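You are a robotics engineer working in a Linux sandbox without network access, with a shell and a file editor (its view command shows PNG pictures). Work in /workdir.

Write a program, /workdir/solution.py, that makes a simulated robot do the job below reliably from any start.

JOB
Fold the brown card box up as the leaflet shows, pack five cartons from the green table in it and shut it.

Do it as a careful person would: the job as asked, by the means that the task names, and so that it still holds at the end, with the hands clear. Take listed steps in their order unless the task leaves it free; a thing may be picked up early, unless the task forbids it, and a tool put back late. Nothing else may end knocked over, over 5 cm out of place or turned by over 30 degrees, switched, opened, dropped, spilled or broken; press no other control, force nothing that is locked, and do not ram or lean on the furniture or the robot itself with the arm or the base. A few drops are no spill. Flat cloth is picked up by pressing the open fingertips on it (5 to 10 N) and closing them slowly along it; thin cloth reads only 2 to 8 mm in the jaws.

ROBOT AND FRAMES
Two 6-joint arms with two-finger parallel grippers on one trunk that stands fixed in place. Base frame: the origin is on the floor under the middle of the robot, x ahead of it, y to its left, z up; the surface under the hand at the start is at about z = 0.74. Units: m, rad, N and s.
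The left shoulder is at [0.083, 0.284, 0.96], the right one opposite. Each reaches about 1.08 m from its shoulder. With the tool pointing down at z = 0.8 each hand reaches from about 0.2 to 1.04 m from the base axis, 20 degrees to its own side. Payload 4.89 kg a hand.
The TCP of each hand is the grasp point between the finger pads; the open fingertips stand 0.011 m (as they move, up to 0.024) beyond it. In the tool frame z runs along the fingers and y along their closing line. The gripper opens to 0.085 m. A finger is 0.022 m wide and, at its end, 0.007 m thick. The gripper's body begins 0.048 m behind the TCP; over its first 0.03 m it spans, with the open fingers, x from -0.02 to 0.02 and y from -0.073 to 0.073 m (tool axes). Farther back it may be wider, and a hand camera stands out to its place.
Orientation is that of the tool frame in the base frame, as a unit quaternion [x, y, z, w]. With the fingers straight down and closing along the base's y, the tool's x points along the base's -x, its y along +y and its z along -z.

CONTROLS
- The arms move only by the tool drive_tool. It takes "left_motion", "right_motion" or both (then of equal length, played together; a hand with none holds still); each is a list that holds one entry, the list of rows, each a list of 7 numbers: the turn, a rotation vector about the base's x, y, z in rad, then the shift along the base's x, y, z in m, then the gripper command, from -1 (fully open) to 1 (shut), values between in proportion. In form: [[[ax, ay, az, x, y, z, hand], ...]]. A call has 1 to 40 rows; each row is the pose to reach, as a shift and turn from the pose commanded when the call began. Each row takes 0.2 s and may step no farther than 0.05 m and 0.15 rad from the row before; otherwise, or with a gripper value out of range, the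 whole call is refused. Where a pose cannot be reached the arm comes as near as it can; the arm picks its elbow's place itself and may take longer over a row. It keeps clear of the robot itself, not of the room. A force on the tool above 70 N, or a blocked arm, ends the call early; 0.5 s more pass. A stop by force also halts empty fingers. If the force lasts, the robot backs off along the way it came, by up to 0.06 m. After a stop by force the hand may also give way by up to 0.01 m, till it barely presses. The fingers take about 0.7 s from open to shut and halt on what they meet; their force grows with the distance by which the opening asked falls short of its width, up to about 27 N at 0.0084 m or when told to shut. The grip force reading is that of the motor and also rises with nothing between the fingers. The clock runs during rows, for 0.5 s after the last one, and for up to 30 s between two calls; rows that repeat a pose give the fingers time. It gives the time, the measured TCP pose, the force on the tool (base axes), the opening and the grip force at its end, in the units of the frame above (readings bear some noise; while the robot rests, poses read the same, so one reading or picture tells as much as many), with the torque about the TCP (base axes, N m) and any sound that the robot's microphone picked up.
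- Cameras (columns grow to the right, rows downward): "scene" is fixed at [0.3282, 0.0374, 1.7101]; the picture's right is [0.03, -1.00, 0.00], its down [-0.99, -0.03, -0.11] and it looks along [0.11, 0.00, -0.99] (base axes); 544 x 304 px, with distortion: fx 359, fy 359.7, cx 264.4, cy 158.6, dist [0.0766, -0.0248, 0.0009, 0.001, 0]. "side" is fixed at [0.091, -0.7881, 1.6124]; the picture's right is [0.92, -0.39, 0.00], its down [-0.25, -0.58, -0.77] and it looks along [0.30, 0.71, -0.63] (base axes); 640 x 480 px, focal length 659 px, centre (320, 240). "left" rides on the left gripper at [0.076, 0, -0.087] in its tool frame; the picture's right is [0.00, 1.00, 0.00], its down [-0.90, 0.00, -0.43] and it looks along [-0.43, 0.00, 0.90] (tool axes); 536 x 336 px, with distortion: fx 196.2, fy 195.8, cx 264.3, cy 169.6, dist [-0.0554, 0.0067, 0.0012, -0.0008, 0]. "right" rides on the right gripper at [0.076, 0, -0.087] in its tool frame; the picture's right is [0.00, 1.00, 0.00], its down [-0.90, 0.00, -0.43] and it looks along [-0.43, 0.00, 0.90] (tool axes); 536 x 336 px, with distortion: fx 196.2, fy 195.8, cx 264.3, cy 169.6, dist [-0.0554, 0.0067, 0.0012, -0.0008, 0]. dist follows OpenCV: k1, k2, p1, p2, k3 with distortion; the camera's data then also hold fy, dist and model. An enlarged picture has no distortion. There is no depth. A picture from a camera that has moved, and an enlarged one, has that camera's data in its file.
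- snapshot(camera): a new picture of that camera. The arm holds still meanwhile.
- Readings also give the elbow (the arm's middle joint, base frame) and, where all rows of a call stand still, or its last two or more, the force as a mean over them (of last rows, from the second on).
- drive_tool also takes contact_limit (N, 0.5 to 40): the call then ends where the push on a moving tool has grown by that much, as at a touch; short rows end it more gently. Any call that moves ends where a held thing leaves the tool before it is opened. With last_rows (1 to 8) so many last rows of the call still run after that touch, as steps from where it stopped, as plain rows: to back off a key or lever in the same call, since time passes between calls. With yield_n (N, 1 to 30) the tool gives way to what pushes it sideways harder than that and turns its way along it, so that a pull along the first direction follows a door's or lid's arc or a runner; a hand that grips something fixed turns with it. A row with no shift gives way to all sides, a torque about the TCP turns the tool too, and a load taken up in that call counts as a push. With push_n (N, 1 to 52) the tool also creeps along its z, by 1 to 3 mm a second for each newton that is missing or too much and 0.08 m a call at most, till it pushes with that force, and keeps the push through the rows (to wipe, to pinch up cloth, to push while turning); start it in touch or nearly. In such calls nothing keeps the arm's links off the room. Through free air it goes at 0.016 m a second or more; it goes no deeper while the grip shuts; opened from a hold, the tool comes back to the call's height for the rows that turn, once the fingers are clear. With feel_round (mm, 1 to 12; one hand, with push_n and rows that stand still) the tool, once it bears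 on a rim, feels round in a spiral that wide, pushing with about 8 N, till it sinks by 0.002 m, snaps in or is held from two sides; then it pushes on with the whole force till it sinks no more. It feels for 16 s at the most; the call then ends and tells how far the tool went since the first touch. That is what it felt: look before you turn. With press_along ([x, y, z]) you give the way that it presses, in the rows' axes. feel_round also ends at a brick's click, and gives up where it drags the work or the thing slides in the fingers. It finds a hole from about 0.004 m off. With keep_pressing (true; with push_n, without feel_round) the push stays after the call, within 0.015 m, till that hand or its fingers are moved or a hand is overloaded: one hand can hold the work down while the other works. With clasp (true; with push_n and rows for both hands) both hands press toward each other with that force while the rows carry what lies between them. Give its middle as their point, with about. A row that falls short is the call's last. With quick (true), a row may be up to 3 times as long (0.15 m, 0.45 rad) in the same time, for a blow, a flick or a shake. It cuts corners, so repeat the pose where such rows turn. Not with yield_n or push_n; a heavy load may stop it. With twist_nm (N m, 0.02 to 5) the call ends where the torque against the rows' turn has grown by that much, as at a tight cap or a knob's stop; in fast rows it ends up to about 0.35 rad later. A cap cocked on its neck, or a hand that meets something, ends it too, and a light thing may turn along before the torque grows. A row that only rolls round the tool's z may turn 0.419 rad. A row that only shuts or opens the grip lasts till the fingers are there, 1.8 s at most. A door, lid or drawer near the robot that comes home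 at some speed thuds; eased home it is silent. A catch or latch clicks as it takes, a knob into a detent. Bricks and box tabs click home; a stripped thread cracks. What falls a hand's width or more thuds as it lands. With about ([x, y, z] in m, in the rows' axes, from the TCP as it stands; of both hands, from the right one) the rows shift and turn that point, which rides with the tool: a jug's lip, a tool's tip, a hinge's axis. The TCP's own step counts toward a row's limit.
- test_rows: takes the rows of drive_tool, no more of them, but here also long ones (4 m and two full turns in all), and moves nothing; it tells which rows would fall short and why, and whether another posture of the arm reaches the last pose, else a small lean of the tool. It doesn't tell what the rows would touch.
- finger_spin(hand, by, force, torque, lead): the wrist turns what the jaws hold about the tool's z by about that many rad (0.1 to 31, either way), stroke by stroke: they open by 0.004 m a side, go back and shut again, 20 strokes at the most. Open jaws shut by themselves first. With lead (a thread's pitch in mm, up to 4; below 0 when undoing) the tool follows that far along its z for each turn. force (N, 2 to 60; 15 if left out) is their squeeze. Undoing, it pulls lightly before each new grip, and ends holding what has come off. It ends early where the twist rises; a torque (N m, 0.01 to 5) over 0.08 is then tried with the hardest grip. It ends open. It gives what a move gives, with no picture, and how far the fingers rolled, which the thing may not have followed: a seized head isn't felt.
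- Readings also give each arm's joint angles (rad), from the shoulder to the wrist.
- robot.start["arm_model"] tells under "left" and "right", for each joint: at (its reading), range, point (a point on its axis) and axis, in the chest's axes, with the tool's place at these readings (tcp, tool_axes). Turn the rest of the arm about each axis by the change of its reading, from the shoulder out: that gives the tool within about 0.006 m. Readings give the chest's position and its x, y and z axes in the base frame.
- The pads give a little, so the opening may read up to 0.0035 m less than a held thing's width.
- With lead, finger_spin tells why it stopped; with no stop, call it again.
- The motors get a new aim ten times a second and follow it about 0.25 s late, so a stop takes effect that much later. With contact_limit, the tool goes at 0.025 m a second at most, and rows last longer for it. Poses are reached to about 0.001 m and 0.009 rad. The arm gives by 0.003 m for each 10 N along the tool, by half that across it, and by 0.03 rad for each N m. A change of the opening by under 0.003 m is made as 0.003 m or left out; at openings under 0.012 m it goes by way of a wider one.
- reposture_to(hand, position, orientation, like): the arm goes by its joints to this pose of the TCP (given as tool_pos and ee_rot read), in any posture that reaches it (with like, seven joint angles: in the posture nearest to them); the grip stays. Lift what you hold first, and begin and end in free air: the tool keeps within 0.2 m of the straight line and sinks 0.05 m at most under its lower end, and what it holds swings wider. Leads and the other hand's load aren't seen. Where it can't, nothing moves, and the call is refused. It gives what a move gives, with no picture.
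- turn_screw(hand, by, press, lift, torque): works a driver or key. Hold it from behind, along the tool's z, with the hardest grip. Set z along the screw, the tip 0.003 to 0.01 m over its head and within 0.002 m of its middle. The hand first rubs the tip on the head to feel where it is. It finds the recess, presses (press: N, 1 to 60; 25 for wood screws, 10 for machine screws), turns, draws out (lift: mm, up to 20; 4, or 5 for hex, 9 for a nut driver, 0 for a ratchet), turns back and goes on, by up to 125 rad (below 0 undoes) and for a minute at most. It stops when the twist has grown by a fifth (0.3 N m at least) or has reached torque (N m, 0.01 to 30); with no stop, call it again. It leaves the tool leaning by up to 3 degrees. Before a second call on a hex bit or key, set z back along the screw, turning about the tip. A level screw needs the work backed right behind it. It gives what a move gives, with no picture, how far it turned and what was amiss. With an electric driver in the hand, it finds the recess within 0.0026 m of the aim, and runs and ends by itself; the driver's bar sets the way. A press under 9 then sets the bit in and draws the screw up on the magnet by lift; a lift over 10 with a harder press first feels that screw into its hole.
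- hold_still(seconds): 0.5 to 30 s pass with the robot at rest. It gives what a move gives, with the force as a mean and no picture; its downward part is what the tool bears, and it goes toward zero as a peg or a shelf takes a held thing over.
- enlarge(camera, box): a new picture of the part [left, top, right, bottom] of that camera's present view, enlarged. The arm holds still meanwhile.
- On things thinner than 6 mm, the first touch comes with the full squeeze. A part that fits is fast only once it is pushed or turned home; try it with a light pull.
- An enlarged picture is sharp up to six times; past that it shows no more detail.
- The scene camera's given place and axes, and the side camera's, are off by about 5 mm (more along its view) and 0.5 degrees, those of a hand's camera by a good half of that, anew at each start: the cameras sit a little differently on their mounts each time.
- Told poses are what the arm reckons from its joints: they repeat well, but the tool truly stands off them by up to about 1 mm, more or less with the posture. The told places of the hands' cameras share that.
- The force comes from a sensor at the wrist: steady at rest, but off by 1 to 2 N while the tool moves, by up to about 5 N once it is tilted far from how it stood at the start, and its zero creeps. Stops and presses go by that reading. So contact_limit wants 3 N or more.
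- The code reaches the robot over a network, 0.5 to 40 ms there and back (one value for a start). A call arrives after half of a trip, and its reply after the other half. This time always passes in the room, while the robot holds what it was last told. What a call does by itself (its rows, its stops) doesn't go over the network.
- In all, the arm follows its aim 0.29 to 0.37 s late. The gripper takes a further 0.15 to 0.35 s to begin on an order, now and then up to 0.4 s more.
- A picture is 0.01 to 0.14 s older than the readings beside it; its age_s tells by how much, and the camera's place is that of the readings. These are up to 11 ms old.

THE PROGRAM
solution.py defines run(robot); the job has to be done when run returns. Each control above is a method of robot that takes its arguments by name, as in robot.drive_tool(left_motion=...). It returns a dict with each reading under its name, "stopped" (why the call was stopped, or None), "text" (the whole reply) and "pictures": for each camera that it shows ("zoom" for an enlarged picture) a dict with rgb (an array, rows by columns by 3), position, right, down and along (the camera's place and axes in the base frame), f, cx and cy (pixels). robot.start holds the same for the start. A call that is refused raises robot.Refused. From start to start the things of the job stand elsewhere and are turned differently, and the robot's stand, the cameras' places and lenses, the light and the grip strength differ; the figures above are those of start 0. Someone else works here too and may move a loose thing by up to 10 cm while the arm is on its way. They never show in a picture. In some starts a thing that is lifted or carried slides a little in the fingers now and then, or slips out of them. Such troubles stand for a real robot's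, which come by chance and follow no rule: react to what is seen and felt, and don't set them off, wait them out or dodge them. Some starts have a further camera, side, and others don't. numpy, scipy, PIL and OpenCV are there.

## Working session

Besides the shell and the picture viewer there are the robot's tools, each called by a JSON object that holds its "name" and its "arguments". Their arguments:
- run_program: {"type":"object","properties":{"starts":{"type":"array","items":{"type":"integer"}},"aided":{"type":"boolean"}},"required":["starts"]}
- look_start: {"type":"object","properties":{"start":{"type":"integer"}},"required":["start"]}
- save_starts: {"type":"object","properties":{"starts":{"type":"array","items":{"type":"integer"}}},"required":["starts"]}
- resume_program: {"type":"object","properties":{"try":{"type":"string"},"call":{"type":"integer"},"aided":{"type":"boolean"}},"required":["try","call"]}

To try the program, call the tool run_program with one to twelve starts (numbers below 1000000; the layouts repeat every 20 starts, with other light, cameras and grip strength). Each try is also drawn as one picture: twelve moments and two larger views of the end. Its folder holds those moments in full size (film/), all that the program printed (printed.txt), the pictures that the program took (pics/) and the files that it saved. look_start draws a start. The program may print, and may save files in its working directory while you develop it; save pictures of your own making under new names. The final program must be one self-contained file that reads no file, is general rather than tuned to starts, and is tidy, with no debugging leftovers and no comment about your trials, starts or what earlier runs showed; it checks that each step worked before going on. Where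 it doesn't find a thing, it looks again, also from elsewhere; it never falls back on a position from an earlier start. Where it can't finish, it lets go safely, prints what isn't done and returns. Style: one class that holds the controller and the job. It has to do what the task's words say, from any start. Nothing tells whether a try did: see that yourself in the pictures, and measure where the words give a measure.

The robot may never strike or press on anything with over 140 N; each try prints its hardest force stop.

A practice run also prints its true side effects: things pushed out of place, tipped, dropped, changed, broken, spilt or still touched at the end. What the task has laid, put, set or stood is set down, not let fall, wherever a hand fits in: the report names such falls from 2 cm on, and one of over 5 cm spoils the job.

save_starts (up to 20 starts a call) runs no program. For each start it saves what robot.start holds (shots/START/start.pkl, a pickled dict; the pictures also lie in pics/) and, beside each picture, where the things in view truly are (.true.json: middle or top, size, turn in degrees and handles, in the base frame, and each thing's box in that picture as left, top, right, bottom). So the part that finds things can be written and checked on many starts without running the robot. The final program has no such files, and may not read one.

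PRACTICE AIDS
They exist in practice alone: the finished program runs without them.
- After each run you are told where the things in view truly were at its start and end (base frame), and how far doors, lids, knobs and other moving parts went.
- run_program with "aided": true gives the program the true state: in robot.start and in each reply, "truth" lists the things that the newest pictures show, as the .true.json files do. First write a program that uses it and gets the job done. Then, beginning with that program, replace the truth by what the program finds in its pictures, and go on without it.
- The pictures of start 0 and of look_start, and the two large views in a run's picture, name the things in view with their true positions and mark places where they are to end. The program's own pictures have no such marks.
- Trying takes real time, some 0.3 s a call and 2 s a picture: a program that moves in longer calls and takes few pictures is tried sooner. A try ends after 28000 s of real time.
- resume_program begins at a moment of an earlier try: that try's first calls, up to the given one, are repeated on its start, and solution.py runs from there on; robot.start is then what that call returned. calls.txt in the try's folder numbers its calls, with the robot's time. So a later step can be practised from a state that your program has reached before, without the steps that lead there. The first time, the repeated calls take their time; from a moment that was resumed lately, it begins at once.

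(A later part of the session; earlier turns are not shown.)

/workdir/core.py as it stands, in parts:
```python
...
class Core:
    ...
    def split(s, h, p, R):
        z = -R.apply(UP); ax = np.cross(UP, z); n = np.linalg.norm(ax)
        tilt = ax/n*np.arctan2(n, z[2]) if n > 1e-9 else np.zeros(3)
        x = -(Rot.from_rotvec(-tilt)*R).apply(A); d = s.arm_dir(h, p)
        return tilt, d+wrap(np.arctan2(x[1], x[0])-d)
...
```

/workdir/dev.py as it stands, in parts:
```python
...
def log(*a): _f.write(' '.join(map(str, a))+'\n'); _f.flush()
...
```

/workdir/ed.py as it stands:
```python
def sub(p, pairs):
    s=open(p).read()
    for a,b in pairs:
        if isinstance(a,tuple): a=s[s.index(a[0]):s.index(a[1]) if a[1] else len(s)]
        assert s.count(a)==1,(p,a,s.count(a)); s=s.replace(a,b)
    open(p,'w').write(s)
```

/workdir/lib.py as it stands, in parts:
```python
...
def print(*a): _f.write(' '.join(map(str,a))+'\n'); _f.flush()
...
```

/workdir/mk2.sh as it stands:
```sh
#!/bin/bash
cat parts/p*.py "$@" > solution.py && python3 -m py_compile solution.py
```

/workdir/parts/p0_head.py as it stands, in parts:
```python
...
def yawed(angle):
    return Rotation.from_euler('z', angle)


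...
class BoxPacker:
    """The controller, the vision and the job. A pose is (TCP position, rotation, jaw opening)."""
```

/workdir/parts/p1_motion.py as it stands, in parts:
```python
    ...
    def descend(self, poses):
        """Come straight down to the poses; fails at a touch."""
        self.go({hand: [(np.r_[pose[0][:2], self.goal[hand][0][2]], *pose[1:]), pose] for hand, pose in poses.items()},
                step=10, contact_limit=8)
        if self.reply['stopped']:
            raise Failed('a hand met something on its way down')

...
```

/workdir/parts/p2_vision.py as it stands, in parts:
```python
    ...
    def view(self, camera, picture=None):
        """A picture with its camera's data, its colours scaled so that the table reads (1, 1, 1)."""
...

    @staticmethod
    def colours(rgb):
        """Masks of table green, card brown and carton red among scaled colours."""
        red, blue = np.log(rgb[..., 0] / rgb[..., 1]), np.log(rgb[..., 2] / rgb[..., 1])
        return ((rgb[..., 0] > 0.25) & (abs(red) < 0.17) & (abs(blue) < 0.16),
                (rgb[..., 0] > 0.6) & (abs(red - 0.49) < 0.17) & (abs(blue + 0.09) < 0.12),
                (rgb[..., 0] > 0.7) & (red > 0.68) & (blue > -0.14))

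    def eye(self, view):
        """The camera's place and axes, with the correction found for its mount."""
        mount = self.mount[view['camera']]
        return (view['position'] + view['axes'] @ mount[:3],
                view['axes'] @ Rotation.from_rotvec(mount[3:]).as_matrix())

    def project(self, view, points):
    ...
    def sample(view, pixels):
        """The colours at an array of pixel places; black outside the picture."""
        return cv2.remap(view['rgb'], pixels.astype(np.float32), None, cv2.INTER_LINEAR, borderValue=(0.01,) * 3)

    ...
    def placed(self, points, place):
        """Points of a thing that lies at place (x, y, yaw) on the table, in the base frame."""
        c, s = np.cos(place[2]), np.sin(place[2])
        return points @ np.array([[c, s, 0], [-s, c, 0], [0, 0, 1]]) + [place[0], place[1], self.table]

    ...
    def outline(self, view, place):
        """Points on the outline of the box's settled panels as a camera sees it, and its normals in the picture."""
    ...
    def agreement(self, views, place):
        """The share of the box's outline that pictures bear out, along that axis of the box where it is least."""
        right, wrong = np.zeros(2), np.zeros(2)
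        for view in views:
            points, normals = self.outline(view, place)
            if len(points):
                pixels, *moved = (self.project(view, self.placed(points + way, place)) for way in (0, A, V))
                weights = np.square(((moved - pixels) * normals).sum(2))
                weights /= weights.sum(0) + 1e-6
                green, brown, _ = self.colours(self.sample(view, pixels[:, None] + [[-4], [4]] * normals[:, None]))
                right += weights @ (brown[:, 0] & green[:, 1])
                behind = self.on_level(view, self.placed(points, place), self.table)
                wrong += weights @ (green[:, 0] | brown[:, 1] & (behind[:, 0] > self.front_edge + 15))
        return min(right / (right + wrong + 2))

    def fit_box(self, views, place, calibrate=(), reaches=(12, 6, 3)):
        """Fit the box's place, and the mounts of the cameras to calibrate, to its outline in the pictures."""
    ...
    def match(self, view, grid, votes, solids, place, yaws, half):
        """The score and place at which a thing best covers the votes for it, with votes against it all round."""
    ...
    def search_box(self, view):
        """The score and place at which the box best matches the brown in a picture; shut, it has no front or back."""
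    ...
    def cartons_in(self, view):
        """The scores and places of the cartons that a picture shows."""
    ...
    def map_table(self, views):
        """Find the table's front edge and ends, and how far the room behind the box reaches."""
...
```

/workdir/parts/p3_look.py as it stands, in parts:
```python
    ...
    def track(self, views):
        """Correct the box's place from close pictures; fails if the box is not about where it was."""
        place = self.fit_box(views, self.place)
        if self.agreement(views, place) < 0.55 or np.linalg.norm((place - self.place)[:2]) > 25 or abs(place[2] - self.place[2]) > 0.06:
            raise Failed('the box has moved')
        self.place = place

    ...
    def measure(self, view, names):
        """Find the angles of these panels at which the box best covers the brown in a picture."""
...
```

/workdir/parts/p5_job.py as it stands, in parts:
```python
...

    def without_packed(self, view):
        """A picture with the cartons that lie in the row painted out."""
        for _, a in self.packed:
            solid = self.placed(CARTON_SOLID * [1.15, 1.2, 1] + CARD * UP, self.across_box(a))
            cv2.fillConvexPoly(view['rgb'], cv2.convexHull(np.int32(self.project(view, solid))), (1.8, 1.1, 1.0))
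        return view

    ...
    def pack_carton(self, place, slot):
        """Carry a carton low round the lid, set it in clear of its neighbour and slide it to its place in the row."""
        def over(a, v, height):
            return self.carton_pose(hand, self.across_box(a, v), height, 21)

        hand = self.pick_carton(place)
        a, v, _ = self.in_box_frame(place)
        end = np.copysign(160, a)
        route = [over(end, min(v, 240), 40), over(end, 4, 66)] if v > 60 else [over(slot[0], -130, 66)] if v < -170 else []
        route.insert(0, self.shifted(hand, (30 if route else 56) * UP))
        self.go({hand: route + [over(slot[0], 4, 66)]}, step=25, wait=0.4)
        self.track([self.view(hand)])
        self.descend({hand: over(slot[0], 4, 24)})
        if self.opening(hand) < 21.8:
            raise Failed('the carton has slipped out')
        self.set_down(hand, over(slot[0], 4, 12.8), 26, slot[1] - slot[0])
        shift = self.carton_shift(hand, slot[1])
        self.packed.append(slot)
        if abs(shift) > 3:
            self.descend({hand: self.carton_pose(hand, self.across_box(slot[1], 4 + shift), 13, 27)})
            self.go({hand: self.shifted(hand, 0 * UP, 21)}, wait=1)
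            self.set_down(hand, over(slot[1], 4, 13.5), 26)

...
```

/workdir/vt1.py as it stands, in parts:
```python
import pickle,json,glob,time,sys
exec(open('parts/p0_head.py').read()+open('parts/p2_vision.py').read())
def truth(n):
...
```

```bash
cd /workdir && cat > sm.py <<'EOF'
#!/usr/bin/env python3
# compact summary of dev logs: failures, lowest shares, measures, highest forces
import sys, glob, re, numpy as np
for d in sorted(sum([glob.glob(f'runs/{p}*') for p in sys.argv[1:]], [])):
    L = open(d+'/log.txt').read().split('\n'); step = ''; fails = []; shares = []; meas = []; F = {}; errs = []; cs = []
    for l in L:
        if l.startswith('=='): step = l.split()[1]
        if l.startswith('!!'): fails.append(step+': '+l[10:70])
        m = re.search(r'fit v(\d+) .* share ([\d.]+) moved ([\d.]+) (?:err \[(\S+) (\S+)\])?', l)
        if m:
            shares.append((float(m[2]), step+m[1]))
            if m[4] and "['s']" not in l: errs.append((round(max(abs(float(m[4])), abs(float(m[5]))), 1), step+m[1]))
        m = re.search(r'measure (\{.*\})', l)
        if m: meas.append('/'.join(f'{v:.0f}' for v in eval(m[1]).values()))
        m = re.search(r'carton v\d+ score ([\d.]+)', l)
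        if m: cs.append(float(m[1]))
        m = re.match(r'#\d+ t=\d+ (\w+):', l)
        if m:
            for f in re.findall(r'F\[([^\]]*)\]', l): F[m[1]] = max(F.get(m[1], 0), np.linalg.norm([float(x) for x in f.split()]))
    print(d[5:], 'FAILS', fails, '\n  share', *[f'{s}@{n}' for s, n in sorted(shares)[:3]], '| err', *[f'{s}@{n}' for s, n in sorted(errs)[::-1][:3]], '| carton', min(cs, default=0), '\n  meas', *meas, '| F', *[f'{k}={v:.0f}' for k, v in sorted(F.items(), key=lambda x: -x[1])[:2]])
EOF
chmod +x sm.py; ./sm.py 054 050_start21 050_start25
```

```text
050_start21 FAILS [] 
  share 0.8@shut68 0.85@lid_panels37 0.9@arrange24 | err 1.9@ears27 1.6@front32 1.6@arrange25 | carton 0.78 
  meas 90/89 78/87/78/87 90 44 44 96/95/70 42 92 | F press_home=47 press=40
050_start25 FAILS ['shut: the box has moved'] 
  share 0.44@shut69 0.81@shut76 0.9@arrange26 | err 2.5@lid_panels38 2.2@lid_panels47 2.1@arrange26 | carton 0.77 
  meas 89/89 78/87/78/87 90 46 46 98/96/69 43 88 | F press_home=47 press=38
054_start29 FAILS [] 
  share 0.56@shut69 0.82@pack55 0.84@pack58 | err 2.0@pack61 1.1@pack55 1.0@lid_panels38 | carton 0.77 
  meas 90/90 78/87/81/87 91 46 46 97/99/68 43 92 92 | F press_home=47 press=41
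054_start30 FAILS ['lid_panels: the box has moved'] 
  share 0.48@lid_panels38 0.59@lid_panels43 0.89@arrange26 | err 1.5@lid_panels52 1.3@sides19 1.2@ears28 | carton 0.75 
  meas 90/89 78/87/78/87 91 44 45/-1/0/10 45 100/97/70 42 92 92 | F press_home=49 press=41
054_start31 FAILS [] 
  share 0.55@pack53 0.81@pack50 0.82@pack56 | err 1.9@pack50 1.9@lid_panels47 1.6@ears28 | carton 0.78 
  meas 90/90 78/87/78/87 90 47 47 99/98/69 43 92 92 | F press_home=45 press=37
054_start32 FAILS [] 
  share 0.82@pack61 0.85@pack55 0.87@pack58 | err 2.0@pack61 1.8@pack58 1.8@pack55 | carton 0.79 
  meas 90/89 78/87/78/88 90 45 45 100/96/67 44 92 92 | F press_home=47 press=39
```

```bash
cd /workdir && cat > ot7.py <<'EOF'
import sys, pickle, numpy as np, cv2, glob
src = ''.join(open(p).read() for p in sorted(glob.glob('parts/p*.py'))); G = {}; exec(src, G); globals().update(G)
def load(run, n):
    d = pickle.load(open(f'runs/{run}/v{n:03d}.pkl', 'rb')); s = BoxPacker.__new__(BoxPacker); s.__dict__.update(d['state'])
    return s, s.view(d['camera'], d['picture']), d
if __name__ == '__main__':
    ims = []
    for a in sys.argv[1:]:
        run, n = a.split(':'); s, v, d = load(run, int(n)); place = s.fit_box([v], s.place)
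        pts, nor = s.outline(v, place); px = s.project(v, s.placed(pts, place))
        g, b, _ = s.colours(s.sample(v, px[:, None]+[[-4], [4]]*nor[:, None]))
        im = (255*(d['picture']['rgb'][..., ::-1]/255.)**0.6).astype(np.uint8); im = cv2.resize(im, None, fx=2, fy=2, interpolation=cv2.INTER_CUBIC)
        for p, gg, bb in zip(px, g, b):
            c = (0, 255, 0) if bb[0] and gg[1] else (0, 0, 255) if gg[0] else (255, 0, 255) if bb[1] else (255, 255, 0)
            cv2.circle(im, tuple(np.int32(p*2+0.5)), 2, c, -1)
        c = np.int32(s.project(v, s.placed(np.array([0, 30, 20.]), place))*2); x0, y0 = np.clip(c[0]-280, 0, 1072-560), np.clip(c[1]-220, 0, 672-440)
        ims.append(im[y0:y0+440, x0:x0+560]); print(a, round(s.agreement([v], place), 2), len(pts), d['by'][:3])
    while len(ims) % 2: ims.append(ims[0]*0)
    cv2.imwrite('m1.png', np.vstack([np.hstack(ims[i:i+2]) for i in range(0, len(ims), 2)]))
EOF
python3 ot7.py 054_start30:38 054_start31:53 050_start25:69 054_start29:69
```

```text
054_start30:38 0.48 224 ['approach', 'tip_box', 'lid_panels']
054_start31:53 0.55 159 ['pack_carton', 'pack', 'attempt']
050_start25:69 0.44 146 ['overhead', 'shut', 'attempt']
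054_start29:69 0.56 197 ['overhead', 'inspect_lid', 'shut']
```

View /workdir/m1.png

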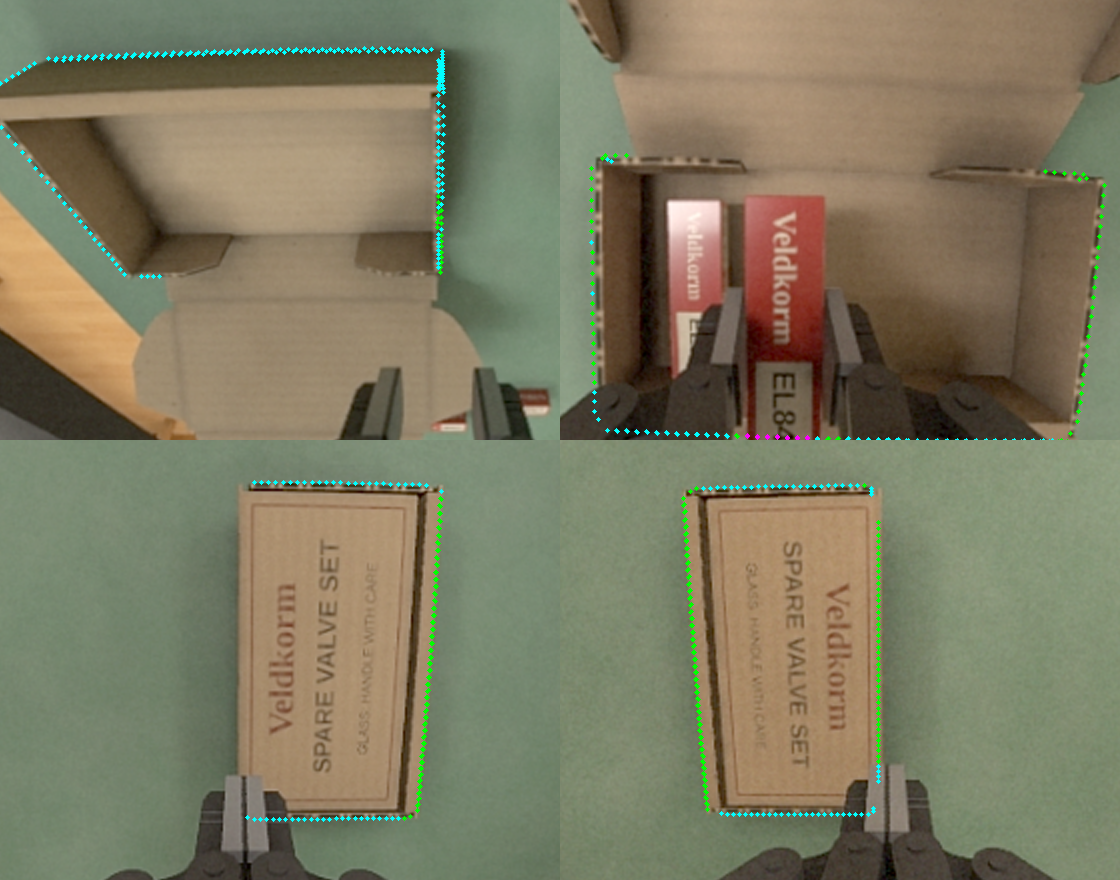

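```bash
cd /workdir && cat > ot8.py <<'EOF'
from ot7 import *
from multiprocessing import Pool
def one(a):
    run, n = a; s, v, d = load(run, n)
    if d['true_place'] is None or d['camera'] == 'scene' or not {'approach', 'overhead', 'pack_carton'} & set(d['by'][:2]) or d['by'][0] in ('pick_carton', 'carton_shift', 'survey'): return
    if d['by'][0] == 'pack_carton' and hasattr(s, 'without_load'): v = s.without_load(v)
    T = d['true_place']; p = s.fit_box([v], s.place); e = yawed(-T[2]).apply([*(p-T)[:2], 0])[:2]
    rng = np.random.default_rng(n); bad = []
    for _ in range(3):
        r, t = rng.uniform(12, 90), rng.uniform(0, 6.28); p0 = s.place+[r*np.cos(t), r*np.sin(t), rng.normal(0, 0.05)]
        q = s.fit_box([v], p0); off = np.linalg.norm((q-p)[:2])
        if off > 5 and np.linalg.norm((q-p0)[:2]) < 25 and abs(q[2]-p0[2]) < 0.06: bad.append((s.agreement([v], q), off))
    return run[-2:]+':'+str(n), '/'.join(d['by'][:2]), s.agreement([v], p), e, bad
jobs = [(f.split('/')[1], int(f[-7:-4])) for p in sys.argv[1:] for f in sorted(glob.glob(f'runs/{p}*/v*.pkl'))]
with Pool(4) as P: R = [r for r in P.map(one, jobs) if r]
for by in sorted({r[1] for r in R}):
    Q = [r for r in R if r[1] == by]; b = sorted([x for r in Q for x in r[4]])[::-1]
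    print(f'{by:28s} n={len(Q):3d} share', *[f'{r[2]:.2f}({r[0]})' for r in sorted(Q, key=lambda r: r[2])[:2]], 'err', np.round(np.abs([r[3] for r in Q]).max(0), 1), 'false', *[f'{x[0]:.2f}/{x[1]:.0f}' for x in b[:2]])
EOF
python3 ot8.py 050 054; python3 - <<'EOF'
from ot7 import *
s,v,d=load('054_start30',38); place=s.fit_box([v],s.place)
pts,nor=s.outline(v,place); px=s.project(v,s.placed(pts,place))
rgb=s.sample(v,px[:,None]+[[-4],[4]]*nor[:,None])
for i in range(0,len(pts),16): print(np.round(pts[i]), *[np.round([c[0],np.log(c[0]/c[1]),np.log(c[2]/c[1])],2) for c in rgb[i]])
EOF
```

```text
approach/drag_box            n= 13 share 0.67(24:84) 0.68(24:80) err [1.5 3.8] false 0.49/6 0.16/57
approach/feel_table          n=  8 share 0.92(22:10) 0.93(25:10) err [0.9 1.5] false 0.04/66 0.03/68
approach/fold_back           n= 16 share 0.90(30:35) 0.90(29:34) err [2.  2.1] false 0.03/53 0.02/47
approach/fold_ears           n= 32 share 0.77(22:28) 0.85(24:27) err [1.8 3.8] false 0.22/85 0.19/42
approach/fold_front          n= 16 share 0.76(25:32) 0.87(29:31) err [2.  6.9] false 0.18/9 0.08/18
approach/fold_panel          n= 80 share 0.75(29:19) 0.83(31:20) err [1.8 2.8] false 0.37/75 0.26/75
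approach/push_back_up        n= 16 share 0.33(30:69) 0.51(31:65) err [1.6 3.5] false 0.24/25 0.05/89
approach/tip_box             n= 17 share 0.48(30:38) 0.59(30:43) err [2.5 2.2] false 0.04/83 0.04/83
overhead/back                n=  8 share 0.90(29:36) 0.90(25:37) err [1.4 1.1] false 0.01/45 0.00/46
overhead/ears                n=  8 share 0.97(24:30) 0.97(32:30) err [0.8 1.5] false 0.05/47 0.04/44
overhead/front               n=  8 share 0.95(24:33) 0.97(30:34) err [1.3 1.1] false 0.02/45 0.02/82
overhead/inspect_lid         n=  4 share 0.56(29:69) 0.92(31:70) err [0.9 0.9] false 0.00/91 0.00/45
overhead/lid_panels          n=  8 share 0.91(29:45) 0.91(22:46) err [2.2 1.1] false 0.01/75 0.01/62
overhead/shut                n=  6 share 0.44(25:69) 0.53(24:76) err [1.6 1.5] false 0.00/66 0.00/73
overhead/sides               n=  8 share 0.93(25:22) 0.96(22:22) err [0.5 1.4] false 0.11/26 0.10/48
overhead/take_stock          n=  1 share 0.93(30:42) err [0.1 0.6] false 0.00/71 0.00/73
overhead/tip_box             n= 16 share 0.90(29:47) 0.91(31:48) err [1.6 1. ] false 0.03/61 0.01/36
pack_carton/pack             n= 40 share 0.55(31:53) 0.81(31:50) err [2.  1.9] false 0.33/8 0.12/60
[-96. -52.   3.] [ 0.6   0.45 -0.36] [ 0.29  0.04 -0.31]
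[-96.  12.   3.] [ 1.4   0.45 -0.01] [ 0.37  0.03 -0.3 ]
[ 70. -55.   0.] [ 0.54  0.44 -0.38] [0.78 0.04 0.08]
[  6. -55.   0.] [ 0.54  0.46 -0.37] [0.77 0.04 0.07]
[-58. -55.   0.] [ 0.59  0.42 -0.35] [0.77 0.05 0.06]
[ 98. -56.  16.] [ 0.65  0.43 -0.37] [1.05 0.01 0.03]
[ 43. -56.   1.] [ 0.49  0.43 -0.42] [0.8  0.02 0.07]
[-21. -56.   1.] [ 0.52  0.39 -0.45] [0.78 0.04 0.08]
[-85. -56.   1.] [ 0.59  0.46 -0.32] [0.72 0.02 0.07]
[98. 40. 46.] [ 0.79  0.59 -0.34] [ 0.99 -0.01  0.02]
[ 98. -24.  46.] [ 0.87  0.59 -0.32] [1.12 0.01 0.03]
[-98. -28.  46.] [1.87 0.44 0.05] [ 0.39  0.13 -0.24]
[-98.  36.  46.] [ 0.71  0.53 -0.08] [ 0.69  0.02 -0.05]
[-97. -52.  16.] [ 0.7   0.45 -0.29] [ 0.32  0.03 -0.34]
```

```bash
cd /workdir && cp -r parts parts_v2 && cat > /tmp/e.py <<'EOF'
import ed
ed.sub('parts/p2_vision.py', [
(('        """Masks of table green', "    def eye(self, view):"), '''        """Masks of table green, card brown and carton red among scaled colours; deep shade lacks blue."""
        light, red, blue = rgb[..., 0], np.log(rgb[..., 0] / rgb[..., 1]), np.log(rgb[..., 2] / rgb[..., 1])
        green = (light > 0.25) & (abs(red) < 0.17) & ((abs(blue) < 0.16) | (light < 0.5) & (abs(blue + 0.25) < 0.15))
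        brown = (light > 0.6) & (abs(red - 0.49) < 0.17) & (abs(blue + 0.09) < 0.12)
        shaded = (abs(light - 0.7) < 0.28) & (abs(red - 0.49) < 0.13) & (abs(blue + 0.34) < 0.14)
        return green, brown | shaded, (light > 0.7) & (red > 0.68) & (blue > -0.14)

'''),
("""                green, brown, _ = self.colours(self.sample(view, pixels[:, None] + [[-4], [4]] * normals[:, None]))
                right += weights @ (brown[:, 0] & green[:, 1])
""", """                across = pixels[:, None] + [[-4], [4], [-8]] * normals[:, None]
                green, brown, _ = self.colours(self.sample(view, across))
                right += weights @ ((brown[:, 0] | brown[:, 2]) & green[:, 1])
"""),
])
ed.sub('parts/p5_job.py', [
("        self.track([self.view(hand)])\n        self.descend({hand: over(slot[0], 4, 24)})", "        self.track([self.without_load(self.view(hand))])\n        self.descend({hand: over(slot[0], 4, 24)})"),
("    def without_packed(self, view):", '''    @staticmethod
    def without_load(view):
        """A hand's picture with the strip that shows the carton in its jaws blacked out."""
        view['rgb'][:, int(view['cx']) - 32:int(view['cx']) + 32] = 0.01
        return view

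    def without_packed(self, view):'''),
])
EOF
PYTHONPATH=. python3 /tmp/e.py && python3 ot8.py 050 054
```

```text
approach/drag_box            n= 13 share 0.80(24:84) 0.81(24:80) err [1.5 3.8] false 0.45/10 0.25/58
approach/feel_table          n=  8 share 0.91(25:10) 0.92(22:10) err [0.9 1.5] false 0.05/66 0.03/106
approach/fold_back           n= 16 share 0.94(24:34) 0.95(32:34) err [1.9 2.1] false 0.06/56 0.06/81
approach/fold_ears           n= 32 share 0.78(22:28) 0.85(24:27) err [1.8 3.8] false 0.23/85 0.17/41
approach/fold_front          n= 16 share 0.76(25:32) 0.87(29:31) err [2.  6.9] false 0.22/10 0.15/15
approach/fold_panel          n= 80 share 0.75(29:19) 0.83(30:20) err [1.8 2.8] false 0.45/73 0.27/75
approach/push_back_up        n= 16 share 0.78(22:65) 0.92(31:65) err [1.6 3.4] false 0.20/70 0.07/89
approach/tip_box             n= 17 share 0.97(22:38) 0.98(31:38) err [2.2 2.2] false 0.10/70 0.04/83
overhead/back                n=  8 share 0.94(22:37) 0.95(21:36) err [1.5 1.1] false 0.01/45 0.01/46
overhead/ears                n=  8 share 0.97(24:30) 0.97(32:30) err [0.8 1.5] false 0.07/30 0.06/44
overhead/front               n=  8 share 0.95(24:33) 0.97(30:34) err [1.3 1.1] false 0.03/45 0.02/45
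overhead/inspect_lid         n=  4 share 0.96(29:69) 0.96(31:70) err [0.9 0.9] false 0.01/91 0.00/45
overhead/lid_panels          n=  8 share 0.94(22:46) 0.95(24:45) err [2.2 1.1] false 0.02/62 0.02/75
overhead/shut                n=  6 share 0.53(24:76) 0.55(22:69) err [1.6 1.5] false 0.00/66 0.00/73
overhead/sides               n=  8 share 0.93(25:22) 0.95(22:22) err [0.5 1.4] false 0.15/26 0.11/48
overhead/take_stock          n=  1 share 0.96(30:42) err [0.1 0.6] false 0.00/71 0.00/73
overhead/tip_box             n= 16 share 0.95(31:48) 0.95(22:48) err [1.6 1. ] false 0.03/61 0.01/60
pack_carton/pack             n= 40 share 0.82(22:56) 0.85(29:55) err [1.9 1.4] false 0.21/66 0.15/60
```

```bash
cd /workdir && cat > ot9.py <<'EOF'
import sys, pickle, numpy as np, glob, copy
from multiprocessing import Pool
def code(p): G = {}; exec(''.join(open(f).read() for f in sorted(glob.glob(p+'/p*.py'))), G); return G
GS = [code('parts_v2'), code('parts')]
def one(f):
    d = pickle.load(open(f, 'rb')); by = d['by']; out = []
    for G in GS:
        s = G['BoxPacker'].__new__(G['BoxPacker']); s.__dict__.update(copy.deepcopy(d['state'])); v = s.view(d['camera'], d['picture'])
        if by[0] == 'survey' and by[1] == 'find_box':
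            o = [len(c := s.cartons_in(v)), min([x[0] for x in c], default=0)]
            if d['camera'] == 'scene':
                p = s.fit_box([v], s.search_box(v)[1], reaches=(8, 5, 3)); s.place = p; o += [*p[:2], np.degrees(G['wrap'](p[2])), s.agreement([v], p)]
                if 'calibrate' in by: s.map_table([v]); o += [s.front_edge, *s.ends, s.back_limit[abs(s.table_y) < 280].min()]
            kind = 'survey'
        elif by[0] == 'overhead' and by[1] in ('sides', 'ears', 'front', 'back', 'lid_panels', 'tip_box'):
            names = {'sides': G['SIDES'], 'ears': G['EARS'], 'front': ['front'], 'back': ['back'], 'lid_panels': [*G['WINGS'], 'flap'], 'tip_box': ['floor' if s.fold.get('floor') else 'back']}[by[1]]
            s.place = s.fit_box([v], s.place); s.measure(v, names); o = [s.fold[n] for n in names]; kind = by[1]
        else: return
        out.append(np.array(o, float))
    return f[5:], kind, out
fs = [f for p in sys.argv[1:] for f in sorted(glob.glob(f'runs/{p}*/v*.pkl'))]
with Pool(4) as P: R = [r for r in P.map(one, fs) if r]
print(len(R))
for f, kind, (a, b) in R:
    tol = np.array([0, 0.06, 1.5, 1.5, 0.6, 0.08, 8, 8, 8, 8][:len(a)]) if kind == 'survey' else 2
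    if (abs(a-b) > tol).any(): print(f, kind, np.round(a, 2).tolist(), np.round(b, 2).tolist())
EOF
time python3 ot9.py 050 054 042 | head -30
```

```text
212
050_start24/v077.pkl survey [0.0, 0.0, 496.89, 42.26, 179.98, 0.97] [0.0, 0.0, 496.86, 42.24, -179.98, 0.98]
real	1m2.011s
user	1m55.407s
sys	0m5.175s
```

```bash
cd /workdir; ./mk2.sh dev.py
```

```text
(no output)
```

{"name": "run_program", "arguments": {"starts": [34,37,38,39,40,53], "aided": true}}

```text
start 34: the program ran to its end; ended at 1017 s after 399 calls; force stops 0; side effects: none; picture: runs/055_start34/film.png
truly, at the start (base frame, m): brown card box middle [0.545, -0.071, 0.741], turned -86.0 degrees; carton middle [0.485, 0.217, 0.751], turned -31.0 degrees; brown card box inside top [0.546, -0.071, 0.743], turned -86.0 degrees; carton middle [0.656, 0.24, 0.751], turned -30.0 degrees; carton middle [0.602, -0.372, 0.751], turned -33.0 degrees; carton middle [0.624, -0.258, 0.751], turned 27.0 degrees; carton middle [0.653, 0.136, 0.751], turned -16.0 degrees; brown card box right back ear middle [0.629, -0.185, 0.741], turned to 0.0 degrees (shut 90.0, open 0.0); brown card box right side middle [0.552, -0.19, 0.741], turned to 0.0 degrees (shut 90.0, open 0.0); brown card box right lid wing middle [0.703, -0.169, 0.741], turned to 0.0 degrees (shut 90.0, open 0.0); brown card box right front ear middle [0.473, -0.195, 0.741], turned to -0.0 degrees (shut 90.0, open 0.0); brown card box left back ear middle [0.613, 0.052, 0.741], turned to 0.0 degrees (shut 90.0, open 0.0); brown card box left lid wing middle [0.689, 0.046, 0.741], turned to 0.0 degrees (shut 90.0, open 0.0); brown card box back wall middle [0.622, -0.066, 0.741], turned to -0.0 degrees (shut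 90.0, open 0.0); brown card box lid middle [0.694, -0.062, 0.741], turned to -0.0 degrees (shut 90.0, open 0.0); brown card box left side middle [0.537, 0.047, 0.741], turned to 0.0 degrees (shut 90.0, open 0.0)
truly, at the end (base frame, m): brown card box middle [0.533, -0.039, 0.741], turned 0.0 degrees; carton middle [0.495, -0.033, 0.754], turned 90.0 degrees; brown card box inside top [0.533, -0.037, 0.743], turned 0.0 degrees; carton middle [0.518, -0.036, 0.754], turned -89.0 degrees; carton middle [0.597, -0.033, 0.754], turned -89.0 degrees; carton middle [0.47, -0.035, 0.754], turned -89.0 degrees; carton middle [0.556, -0.035, 0.754], turned 90.0 degrees; brown card box left front ear middle [0.465, -0.09, 0.764], turned to 89.6 degrees (shut 90.0, open 0.0); brown card box wall top middle [0.533, -0.09, 0.787], turned to 87.4 degrees (shut 90.0, open 0.0); brown card box front wall middle [0.533, -0.094, 0.764], turned to 89.3 degrees (shut 90.0, open 0.0); brown card box inner wall middle [0.533, -0.087, 0.765], turned to 91.7 degrees (shut 90.0, open 0.0); brown card box lid flap middle [0.533, -0.082, 0.766], turned to 85.7 degrees (shut 90.0, open 0.0)
truly, parts that move: brown card box right back ear turns from 90 (shut) to 0 (open) degrees: 0 at the start, -40.9 to 150.1 on the way, 89.4 at the end; brown card box right side turns from 90 (shut) to 0 (open) degrees: 0 at the start, 0 to 149.6 on the way, 90.1 at the end; brown card box right lid wing turns from 90 (shut) to 0 (open) degrees: 0 at the start, 0 to 161 on the way, 94.6 at the end; brown card box right front ear turns from 90 (shut) to 0 (open) degrees: -0 at the start, -40.9 to 133.7 on the way, 89.6 at the end; brown card box left back ear turns from 90 (shut) to 0 (open) degrees: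 0 at the start, -38.2 to 150.1 on the way, 89.4 at the end; brown card box left lid wing turns from 90 (shut) to 0 (open) degrees: 0 at the start, 0 to 162 on the way, 95.2 at the end; brown card box back wall turns from 90 (shut) to 0 (open) degrees: -0 at the start, -0 to 90.6 on the way, 87.3 at the end; brown card box lid turns from 90 (shut) to 0 (open) degrees: -0 at the start, -0 to 93.8 on the way, 93.8 at the end
The box is folded, packed and shut.

start 37: the program ran to its end; ended at 991 s after 380 calls; force stops 0; side effects: none; picture: runs/055_start37/film.png
truly, at the start (base frame, m): brown card box middle [0.599, 0.057, 0.741], turned 100.0 degrees; carton middle [0.558, 0.346, 0.751], turned 8.0 degrees; brown card box inside top [0.597, 0.057, 0.743], turned 100.0 degrees; carton middle [0.7, 0.357, 0.751], turned -3.0 degrees; carton middle [0.7, -0.227, 0.751], turned 6.0 degrees; carton middle [0.626, 0.25, 0.751], turned 9.0 degrees; carton middle [0.748, -0.152, 0.751], turned -28.0 degrees; brown card box left side middle [0.62, -0.06, 0.741], turned to 0.0 degrees (shut 90.0, open 0.0); brown card box right front ear middle [0.656, 0.188, 0.741], turned to -0.0 degrees (shut 90.0, open 0.0); brown card box left front ear middle [0.698, -0.046, 0.741], turned to -0.0 degrees (shut 90.0, open 0.0); brown card box left back ear middle [0.544, -0.074, 0.741], turned to 0.0 degrees (shut 90.0, open 0.0); brown card box right side middle [0.578, 0.174, 0.741], turned to 0.0 degrees (shut 90.0, open 0.0); brown card box left lid wing middle [0.468, -0.076, 0.741], turned to 0.0 degrees (shut 90.0, open 0.0); box leaflet middle [0.914, -0.056, 0.873], turned -87.0 degrees; brown card box front wall middle [0.675, 0.071,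 0.741], turned to -0.0 degrees (shut 90.0, open 0.0); brown card box back wall middle [0.523, 0.043, 0.741], turned to -0.0 degrees (shut 90.0, open 0.0)
truly, at the end (base frame, m): brown card box middle [0.528, 0.038, 0.741], turned -179.0 degrees; carton middle [0.568, 0.033, 0.754], turned -90.0 degrees; brown card box inside top [0.528, 0.036, 0.743], turned -179.0 degrees; carton middle [0.543, 0.035, 0.754], turned 91.0 degrees; carton middle [0.592, 0.036, 0.754], turned 91.0 degrees; carton middle [0.504, 0.034, 0.754], turned -89.0 degrees; carton middle [0.465, 0.031, 0.754], turned -89.0 degrees; brown card box wall top middle [0.527, 0.089, 0.787], turned to 87.1 degrees (shut 90.0, open 0.0); brown card box right front ear middle [0.459, 0.088, 0.764], turned to 89.6 degrees (shut 90.0, open 0.0); brown card box front wall middle [0.527, 0.093, 0.764], turned to 89.3 degrees (shut 90.0, open 0.0); brown card box inner wall middle [0.527, 0.086, 0.765], turned to 92.0 degrees (shut 90.0, open 0.0); brown card box lid flap middle [0.527, 0.081, 0.766], turned to 85.6 degrees (shut 90.0, open 0.0); brown card box left front ear middle [0.595, 0.091, 0.764], turned to 89.6 degrees (shut 90.0, open 0.0)
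truly, parts that move: brown card box left side turns from 90 (shut) to 0 (open) degrees: 0 at the start, 0 to 146.6 on the way, 90.4 at the end; brown card box right front ear turns from 90 (shut) to 0 (open) degrees: -0 at the start, -40.4 to 134.2 on the way, 89.6 at the end; brown card box left front ear turns from 90 (shut) to 0 (open) degrees: -0 at the start, -27.9 to 132.7 on the way, 89.6 at the end; brown card box left back ear turns from 90 (shut) to 0 (open) degrees: 0 at the start, -27.9 to 148.8 on the way, 89.4 at the end; brown card box right side turns from 90 (shut) to 0 (open) degrees: 0 at the start, 0 to 149.5 on the way, 90.2 at the end; brown card box left lid wing turns from 90 (shut) to 0 (open) degrees: 0 at the start, 0 to 159.9 on the way, 94 at the end; brown card box front wall turns from 90 (shut) to 0 (open) degrees: -0 at the start, -0.1 to 90.7 on the way, 89.3 at the end; brown card box back wall turns from 90 (shut) to 0 (open) degrees: -0 at the start, -0 to 90.6 on the way, 87.3 at the end
The box is folded, packed and shut.

start 38: the program ran to its end; ended at 1023 s after 400 calls; force stops 0; side effects: none; picture: runs/055_start38/film.png
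truly, at the start (base frame, m): brown card box middle [0.496, -0.158, 0.741], turned -86.0 degrees; carton middle [0.67, -0.399, 0.751], turned 15.0 degrees; brown card box inside top [0.497, -0.157, 0.743], turned -86.0 degrees; carton middle [0.669, -0.337, 0.751], turned 12.0 degrees; carton middle [0.664, 0.222, 0.751], turned -7.0 degrees; carton middle [0.521, 0.042, 0.751], turned 33.0 degrees; carton middle [0.659, 0.077, 0.751], turned -8.0 degrees; brown card box right back ear middle [0.58, -0.271, 0.741], turned to 0.0 degrees (shut 90.0, open 0.0); brown card box right side middle [0.504, -0.276, 0.741], turned to 0.0 degrees (shut 90.0, open 0.0); brown card box left back ear middle [0.564, -0.034, 0.741], turned to 0.0 degrees (shut 90.0, open 0.0); brown card box left side middle [0.488, -0.039, 0.741], turned to 0.0 degrees (shut 90.0, open 0.0); brown card box right lid wing middle [0.654, -0.255, 0.741], turned to 0.0 degrees (shut 90.0, open 0.0); brown card box right front ear middle [0.424, -0.282, 0.741], turned to -0.0 degrees (shut 90.0, open 0.0); brown card box left lid wing middle [0.64, -0.04, 0.741], turned to 0.0 degrees (shut 90.0, open 0.0); brown card box left front ear middle [0.408, -0.044, 0.741], turned to -0.0 degrees (shut 90.0, open 0.0); brown card box back wall middle [0.573, -0.152, 0.741], turned to -0.0 degrees (shut 90.0, open 0.0)
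truly, at the end (base frame, m): brown card box middle [0.493, -0.038, 0.741], turned -1.0 degrees; carton middle [0.516, -0.033, 0.754], turned 89.0 degrees; brown card box inside top [0.493, -0.036, 0.743], turned -1.0 degrees; carton middle [0.429, -0.032, 0.754], turned -91.0 degrees; carton middle [0.477, -0.035, 0.754], turned -88.0 degrees; carton middle [0.453, -0.034, 0.754], turned -90.0 degrees; carton middle [0.555, -0.034, 0.754], turned 89.0 degrees; brown card box wall top middle [0.491, -0.089, 0.787], turned to 87.1 degrees (shut 90.0, open 0.0); brown card box left front ear middle [0.424, -0.088, 0.764], turned to 89.6 degrees (shut 90.0, open 0.0); brown card box front wall middle [0.491, -0.092, 0.764], turned to 89.3 degrees (shut 90.0, open 0.0); brown card box inner wall middle [0.492, -0.085, 0.765], turned to 92.0 degrees (shut 90.0, open 0.0); brown card box lid flap middle [0.492, -0.081, 0.766], turned to 85.7 degrees (shut 90.0, open 0.0); brown card box right front ear middle [0.559, -0.09, 0.764], turned to 89.6 degrees (shut 90.0, open 0.0)
truly, parts that move: brown card box right back ear turns from 90 (shut) to 0 (open) degrees: 0 at the start, -33.6 to 149.1 on the way, 89.4 at the end; brown card box right side turns from 90 (shut) to 0 (open) degrees: 0 at the start, 0 to 147.9 on the way, 90.4 at the end; brown card box left back ear turns from 90 (shut) to 0 (open) degrees: 0 at the start, -42.1 to 151.2 on the way, 89.4 at the end; brown card box left side turns from 90 (shut) to 0 (open) degrees: 0 at the start, 0 to 149.9 on the way, 90.1 at the end; brown card box right lid wing turns from 90 (shut) to 0 (open) degrees: 0 at the start, 0 to 160.9 on the way, 94.6 at the end; brown card box right front ear turns from 90 (shut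) to 0 (open) degrees: -0 at the start, -33.7 to 132.6 on the way, 89.6 at the end; brown card box left lid wing turns from 90 (shut) to 0 (open) degrees: 0 at the start, 0 to 161.8 on the way, 95 at the end; brown card box left front ear turns from 90 (shut) to 0 (open) degrees: -0 at the start, -42.1 to 134.2 on the way, 89.6 at the end
The box is folded, packed and shut.

start 39: the program ran to its end; ended at 964 s after 381 calls; force stops 0; side effects: none; picture: runs/055_start39/film.png
truly, at the start (base frame, m): brown card box middle [0.439, 0.112, 0.741], turned -132.0 degrees; carton middle [0.496, -0.144, 0.751], turned -6.0 degrees; brown card box inside top [0.44, 0.111, 0.743], turned -132.0 degrees; carton middle [0.536, 0.37, 0.751], turned 18.0 degrees; carton middle [0.434, 0.328, 0.751], turned 10.0 degrees; carton middle [0.663, 0.276, 0.751], turned -5.0 degrees; carton middle [0.499, -0.268, 0.751], turned 7.0 degrees; brown card box right lid wing middle [0.478, -0.07, 0.741], turned to 0.0 degrees (shut 90.0, open 0.0); brown card box lid flap middle [0.599, -0.034, 0.741], turned to 0.0 degrees (shut 90.0, open 0.0); brown card box lid middle [0.549, 0.012, 0.741], turned to -0.0 degrees (shut 90.0, open 0.0); box leaflet middle [0.798, -0.06, 0.873], turned -101.0 degrees; brown card box right back ear middle [0.415, -0.027, 0.741], turned to 0.0 degrees (shut 90.0, open 0.0); brown card box back wall middle [0.496, 0.06, 0.741], turned to -0.0 degrees (shut 90.0, open 0.0); brown card box left lid wing middle [0.624, 0.09, 0.741], turned to 0.0 degrees (shut 90.0, open 0.0); brown card box right side middle [0.358, 0.024, 0.741], turned to 0.0 degrees (shut 90.0, open 0.0); brown card box left back ear middle [0.576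, 0.148, 0.741], turned to 0.0 degrees (shut 90.0, open 0.0)
truly, at the end (base frame, m): brown card box middle [0.467, 0.034, 0.741], turned -177.0 degrees; carton middle [0.405, 0.023, 0.754], turned -86.0 degrees; brown card box inside top [0.467, 0.033, 0.743], turned -177.0 degrees; carton middle [0.482, 0.03, 0.754], turned 92.0 degrees; carton middle [0.53, 0.032, 0.754], turned 93.0 degrees; carton middle [0.506, 0.03, 0.754], turned -89.0 degrees; carton middle [0.444, 0.028, 0.754], turned -86.0 degrees; brown card box wall top middle [0.464, 0.086, 0.786], turned to 92.6 degrees (shut 90.0, open 0.0); brown card box front wall middle [0.464, 0.089, 0.764], turned to 89.4 degrees (shut 90.0, open 0.0); brown card box right front ear middle [0.397, 0.082, 0.764], turned to 89.6 degrees (shut 90.0, open 0.0); brown card box inner wall middle [0.465, 0.082, 0.764], turned to 86.5 degrees (shut 90.0, open 0.0); brown card box lid flap middle [0.465, 0.078, 0.766], turned to 85.6 degrees (shut 90.0, open 0.0); brown card box left front ear middle [0.532, 0.089, 0.764], turned to 89.6 degrees (shut 90.0, open 0.0)
truly, parts that move: brown card box right lid wing turns from 90 (shut) to 0 (open) degrees: 0 at the start, 0 to 161.6 on the way, 95 at the end; brown card box lid flap turns from 90 (shut) to 0 (open) degrees: 0 at the start, -11 to 113.6 on the way, 85.6 at the end; brown card box lid turns from 90 (shut) to 0 (open) degrees: -0 at the start, -0.1 to 93.9 on the way, 93.9 at the end; brown card box right back ear turns from 90 (shut) to 0 (open) degrees: 0 at the start, -29.3 to 150 on the way, 89.4 at the end; brown card box back wall turns from 90 (shut) to 0 (open) degrees: -0 at the start, -0 to 90.6 on the way, 87.3 at the end; brown card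 box left lid wing turns from 90 (shut) to 0 (open) degrees: 0 at the start, 0 to 162.1 on the way, 95.3 at the end; brown card box right side turns from 90 (shut) to 0 (open) degrees: 0 at the start, 0 to 146.9 on the way, 90.5 at the end; brown card box left back ear turns from 90 (shut) to 0 (open) degrees: 0 at the start, -42.1 to 149 on the way, 89.4 at the end
The box is folded, packed and shut.

start 40: the program ran to its end; ended at 1014 s after 400 calls; force stops 0; side effects: none; picture: runs/055_start40/film.png
truly, at the start (base frame, m): brown card box middle [0.433, 0.081, 0.741], turned 132.0 degrees; carton middle [0.502, 0.296, 0.751], turned 4.0 degrees; brown card box inside top [0.432, 0.08, 0.743], turned 132.0 degrees; carton middle [0.443, -0.227, 0.751], turned 14.0 degrees; carton middle [0.562, -0.178, 0.751], turned 23.0 degrees; carton middle [0.353, 0.32, 0.751], turned -34.0 degrees; carton middle [0.514, 0.358, 0.751], turned -4.0 degrees; box leaflet middle [0.74, 0.12, 0.873], turned -75.0 degrees; brown card box left side middle [0.513, -0.008, 0.741], turned to 0.0 degrees (shut 90.0, open 0.0); brown card box left front ear middle [0.572, 0.046, 0.741], turned to -0.0 degrees (shut 90.0, open 0.0); brown card box left back ear middle [0.456, -0.059, 0.741], turned to 0.0 degrees (shut 90.0, open 0.0); brown card box right front ear middle [0.413, 0.223, 0.741], turned to -0.0 degrees (shut 90.0, open 0.0); brown card box left lid wing middle [0.393, -0.101, 0.741], turned to 0.0 degrees (shut 90.0, open 0.0); brown card box inner wall middle [0.529, 0.167, 0.741], turned to -0.0 degrees (shut 90.0, open 0.0); brown card box front wall middle [0.491, 0.133, 0.741], turned to -0.0 degrees (shut 90.0, open 0.0);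 brown card box wall top middle [0.51, 0.15, 0.741], turned to -0.0 degrees (shut 90.0, open 0.0)
truly, at the end (base frame, m): brown card box middle [0.409, 0.039, 0.741], turned -179.0 degrees; carton middle [0.347, 0.033, 0.754], turned -89.0 degrees; brown card box inside top [0.409, 0.037, 0.743], turned -179.0 degrees; carton middle [0.427, 0.033, 0.754], turned -88.0 degrees; carton middle [0.45, 0.035, 0.754], turned 92.0 degrees; carton middle [0.474, 0.034, 0.754], turned 92.0 degrees; carton middle [0.387, 0.034, 0.754], turned -88.0 degrees; brown card box wall top middle [0.409, 0.09, 0.787], turned to 87.3 degrees (shut 90.0, open 0.0); brown card box front wall middle [0.409, 0.094, 0.764], turned to 89.3 degrees (shut 90.0, open 0.0); brown card box inner wall middle [0.409, 0.086, 0.765], turned to 91.8 degrees (shut 90.0, open 0.0); brown card box left front ear middle [0.476, 0.091, 0.764], turned to 89.6 degrees (shut 90.0, open 0.0); brown card box lid flap middle [0.409, 0.082, 0.766], turned to 85.5 degrees (shut 90.0, open 0.0); brown card box right front ear middle [0.341, 0.089, 0.764], turned to 89.6 degrees (shut 90.0, open 0.0)
truly, parts that move: brown card box left side turns from 90 (shut) to 0 (open) degrees: 0 at the start, 0 to 147.6 on the way, 90.4 at the end; brown card box left front ear turns from 90 (shut) to 0 (open) degrees: -0 at the start, -32.4 to 134.1 on the way, 89.6 at the end; brown card box left back ear turns from 90 (shut) to 0 (open) degrees: 0 at the start, -32.3 to 149.2 on the way, 89.4 at the end; brown card box right front ear turns from 90 (shut) to 0 (open) degrees: -0 at the start, -43.1 to 134.9 on the way, 89.6 at the end; brown card box left lid wing turns from 90 (shut) to 0 (open) degrees: 0 at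 the start, 0 to 162.7 on the way, 95.2 at the end; brown card box inner wall turns from 90 (shut) to 0 (open) degrees: -0 at the start, -0 to 108.3 on the way, 91.8 at the end; brown card box front wall turns from 90 (shut) to 0 (open) degrees: -0 at the start, -0.1 to 90.7 on the way, 89.3 at the end; brown card box wall top turns from 90 (shut) to 0 (open) degrees: -0 at the start, -0 to 98.7 on the way, 87.3 at the end
The box is folded, packed and shut.

start 53: the program ran to its end; ended at 1023 s after 392 calls; force stops 0; side effects: none; picture: runs/055_start53/film.png
truly, at the start (base frame, m): brown card box middle [0.568, -0.101, 0.741], turned 149.0 degrees; carton middle [0.682, -0.324, 0.751], turned 13.0 degrees; brown card box inside top [0.567, -0.102, 0.743], turned 149.0 degrees; carton middle [0.748, -0.222, 0.751], turned 35.0 degrees; carton middle [0.788, 0.123, 0.751], turned 20.0 degrees; carton middle [0.658, 0.247, 0.751], turned -24.0 degrees; carton middle [0.686, 0.174, 0.751], turned 23.0 degrees; brown card box left lid wing middle [0.583, -0.287, 0.741], turned to 0.0 degrees (shut 90.0, open 0.0); brown card box lid middle [0.492, -0.229, 0.741], turned to -0.0 degrees (shut 90.0, open 0.0); brown card box back wall middle [0.529, -0.167, 0.741], turned to -0.0 degrees (shut 90.0, open 0.0); brown card box left back ear middle [0.631, -0.228, 0.741], turned to 0.0 degrees (shut 90.0, open 0.0); brown card box lid flap middle [0.457, -0.287, 0.741], turned to 0.0 degrees (shut 90.0, open 0.0); brown card box left side middle [0.671, -0.162, 0.741], turned to 0.0 degrees (shut 90.0, open 0.0); brown card box right lid wing middle [0.398, -0.176, 0.741], turned to 0.0 degrees (shut 90.0, open 0.0); brown card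 box right back ear middle [0.427, -0.106, 0.741], turned to 0.0 degrees (shut 90.0, open 0.0); brown card box front wall middle [0.608, -0.034, 0.741], turned to -0.0 degrees (shut 90.0, open 0.0)
truly, at the end (base frame, m): brown card box middle [0.532, 0.04, 0.741], turned -178.0 degrees; carton middle [0.596, 0.039, 0.754], turned 93.0 degrees; brown card box inside top [0.532, 0.038, 0.743], turned -178.0 degrees; carton middle [0.469, 0.034, 0.754], turned 93.0 degrees; carton middle [0.55, 0.033, 0.754], turned -87.0 degrees; carton middle [0.573, 0.036, 0.754], turned -87.0 degrees; carton middle [0.509, 0.033, 0.754], turned -88.0 degrees; brown card box wall top middle [0.53, 0.091, 0.787], turned to 89.4 degrees (shut 90.0, open 0.0); brown card box right front ear middle [0.462, 0.089, 0.764], turned to 89.6 degrees (shut 90.0, open 0.0); brown card box front wall middle [0.53, 0.095, 0.764], turned to 89.3 degrees (shut 90.0, open 0.0); brown card box inner wall middle [0.53, 0.088, 0.764], turned to 89.7 degrees (shut 90.0, open 0.0); brown card box lid flap middle [0.53, 0.083, 0.766], turned to 85.5 degrees (shut 90.0, open 0.0); brown card box left front ear middle [0.598, 0.094, 0.764], turned to 89.6 degrees (shut 90.0, open 0.0)
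truly, parts that move: brown card box left lid wing turns from 90 (shut) to 0 (open) degrees: 0 at the start, 0 to 162.7 on the way, 95.8 at the end; brown card box lid turns from 90 (shut) to 0 (open) degrees: -0 at the start, -0 to 94.1 on the way, 94.1 at the end; brown card box back wall turns from 90 (shut) to 0 (open) degrees: -0 at the start, -0.2 to 90.6 on the way, 87.3 at the end; brown card box left back ear turns from 90 (shut) to 0 (open) degrees: 0 at the start, -36.5 to 149.9 on the way, 89.4 at the end; brown card box lid flap turns from 90 (shut) to 0 (open) degrees: 0 at the start, -11.2 to 116.1 on the way, 85.5 at the end; brown card box left side turns from 90 (shut) to 0 (open) degrees: 0 at the start, 0 to 148.6 on the way, 90.5 at the end; brown card box right lid wing turns from 90 (shut) to 0 (open) degrees: 0 at the start, 0 to 161.1 on the way, 94.9 at the end; brown card box right back ear turns from 90 (shut) to 0 (open) degrees: 0 at the start, -34.7 to 150.1 on the way, 89.4 at the end
The box is folded, packed and shut.
```

```bash
cd /workdir && ./sm.py 055
```

```text
055_start34 FAILS [] 
  share 0.65@lid_panels38 0.8@pack56 0.92@arrange13 | err 1.5@pack56 1.4@pack62 1.0@shut70 | carton 0.77 
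  meas 90/90 78/87/78/87 90 45 45 97/98/70 42 92 92 | F press_home=43 catch_edge=36
055_start37 FAILS [] 
  share 0.87@pack54 0.88@arrange13 0.88@arrange23 | err 1.6@pack48 1.3@arrange24 1.2@sides17 | carton 0.76 
  meas 90/88 78/87/77/87 90 45 45 98/97/68 43 92 92 | F press_home=44 press=35
055_start38 FAILS [] 
  share 0.83@pack56 0.89@pack53 0.9@arrange25 | err 2.3@pack62 2.3@lid_panels47 2.2@lid_panels46 | carton 0.73 
  meas 90/90 78/87/81/87 91 46 47 98/99/69 43 92 92 | F press_home=46 press=41
055_start39 FAILS [] 
  share 0.83@pack54 0.86@arrange23 0.92@arrange24 | err 1.8@shut63 1.7@lid_panels36 1.4@lid_panels43 | carton 0.74 
  meas 89/89 78/87/78/87 90 45 45 98/99/67 43 92 92 | F press_home=47 press=44
055_start40 FAILS [] 
  share 0.87@arrange25 0.87@pack53 0.92@ears28 | err 2.1@lid_panels45 1.5@pack53 1.4@shut65 | carton 0.76 
  meas 90/89 78/87/78/87 90 44 44 91/97/67 43 92 92 | F press_home=50 press=41
055_start53 FAILS [] 
  share 0.87@arrange24 0.92@pack49 0.92@pack61 | err 2.1@lid_panels46 2.0@lid_panels37 1.9@pack52 | carton 0.76 
  meas 90/89 78/87/78/87 90 46 46 97/99/66 45 92 92 | F press_home=47 press=39
```

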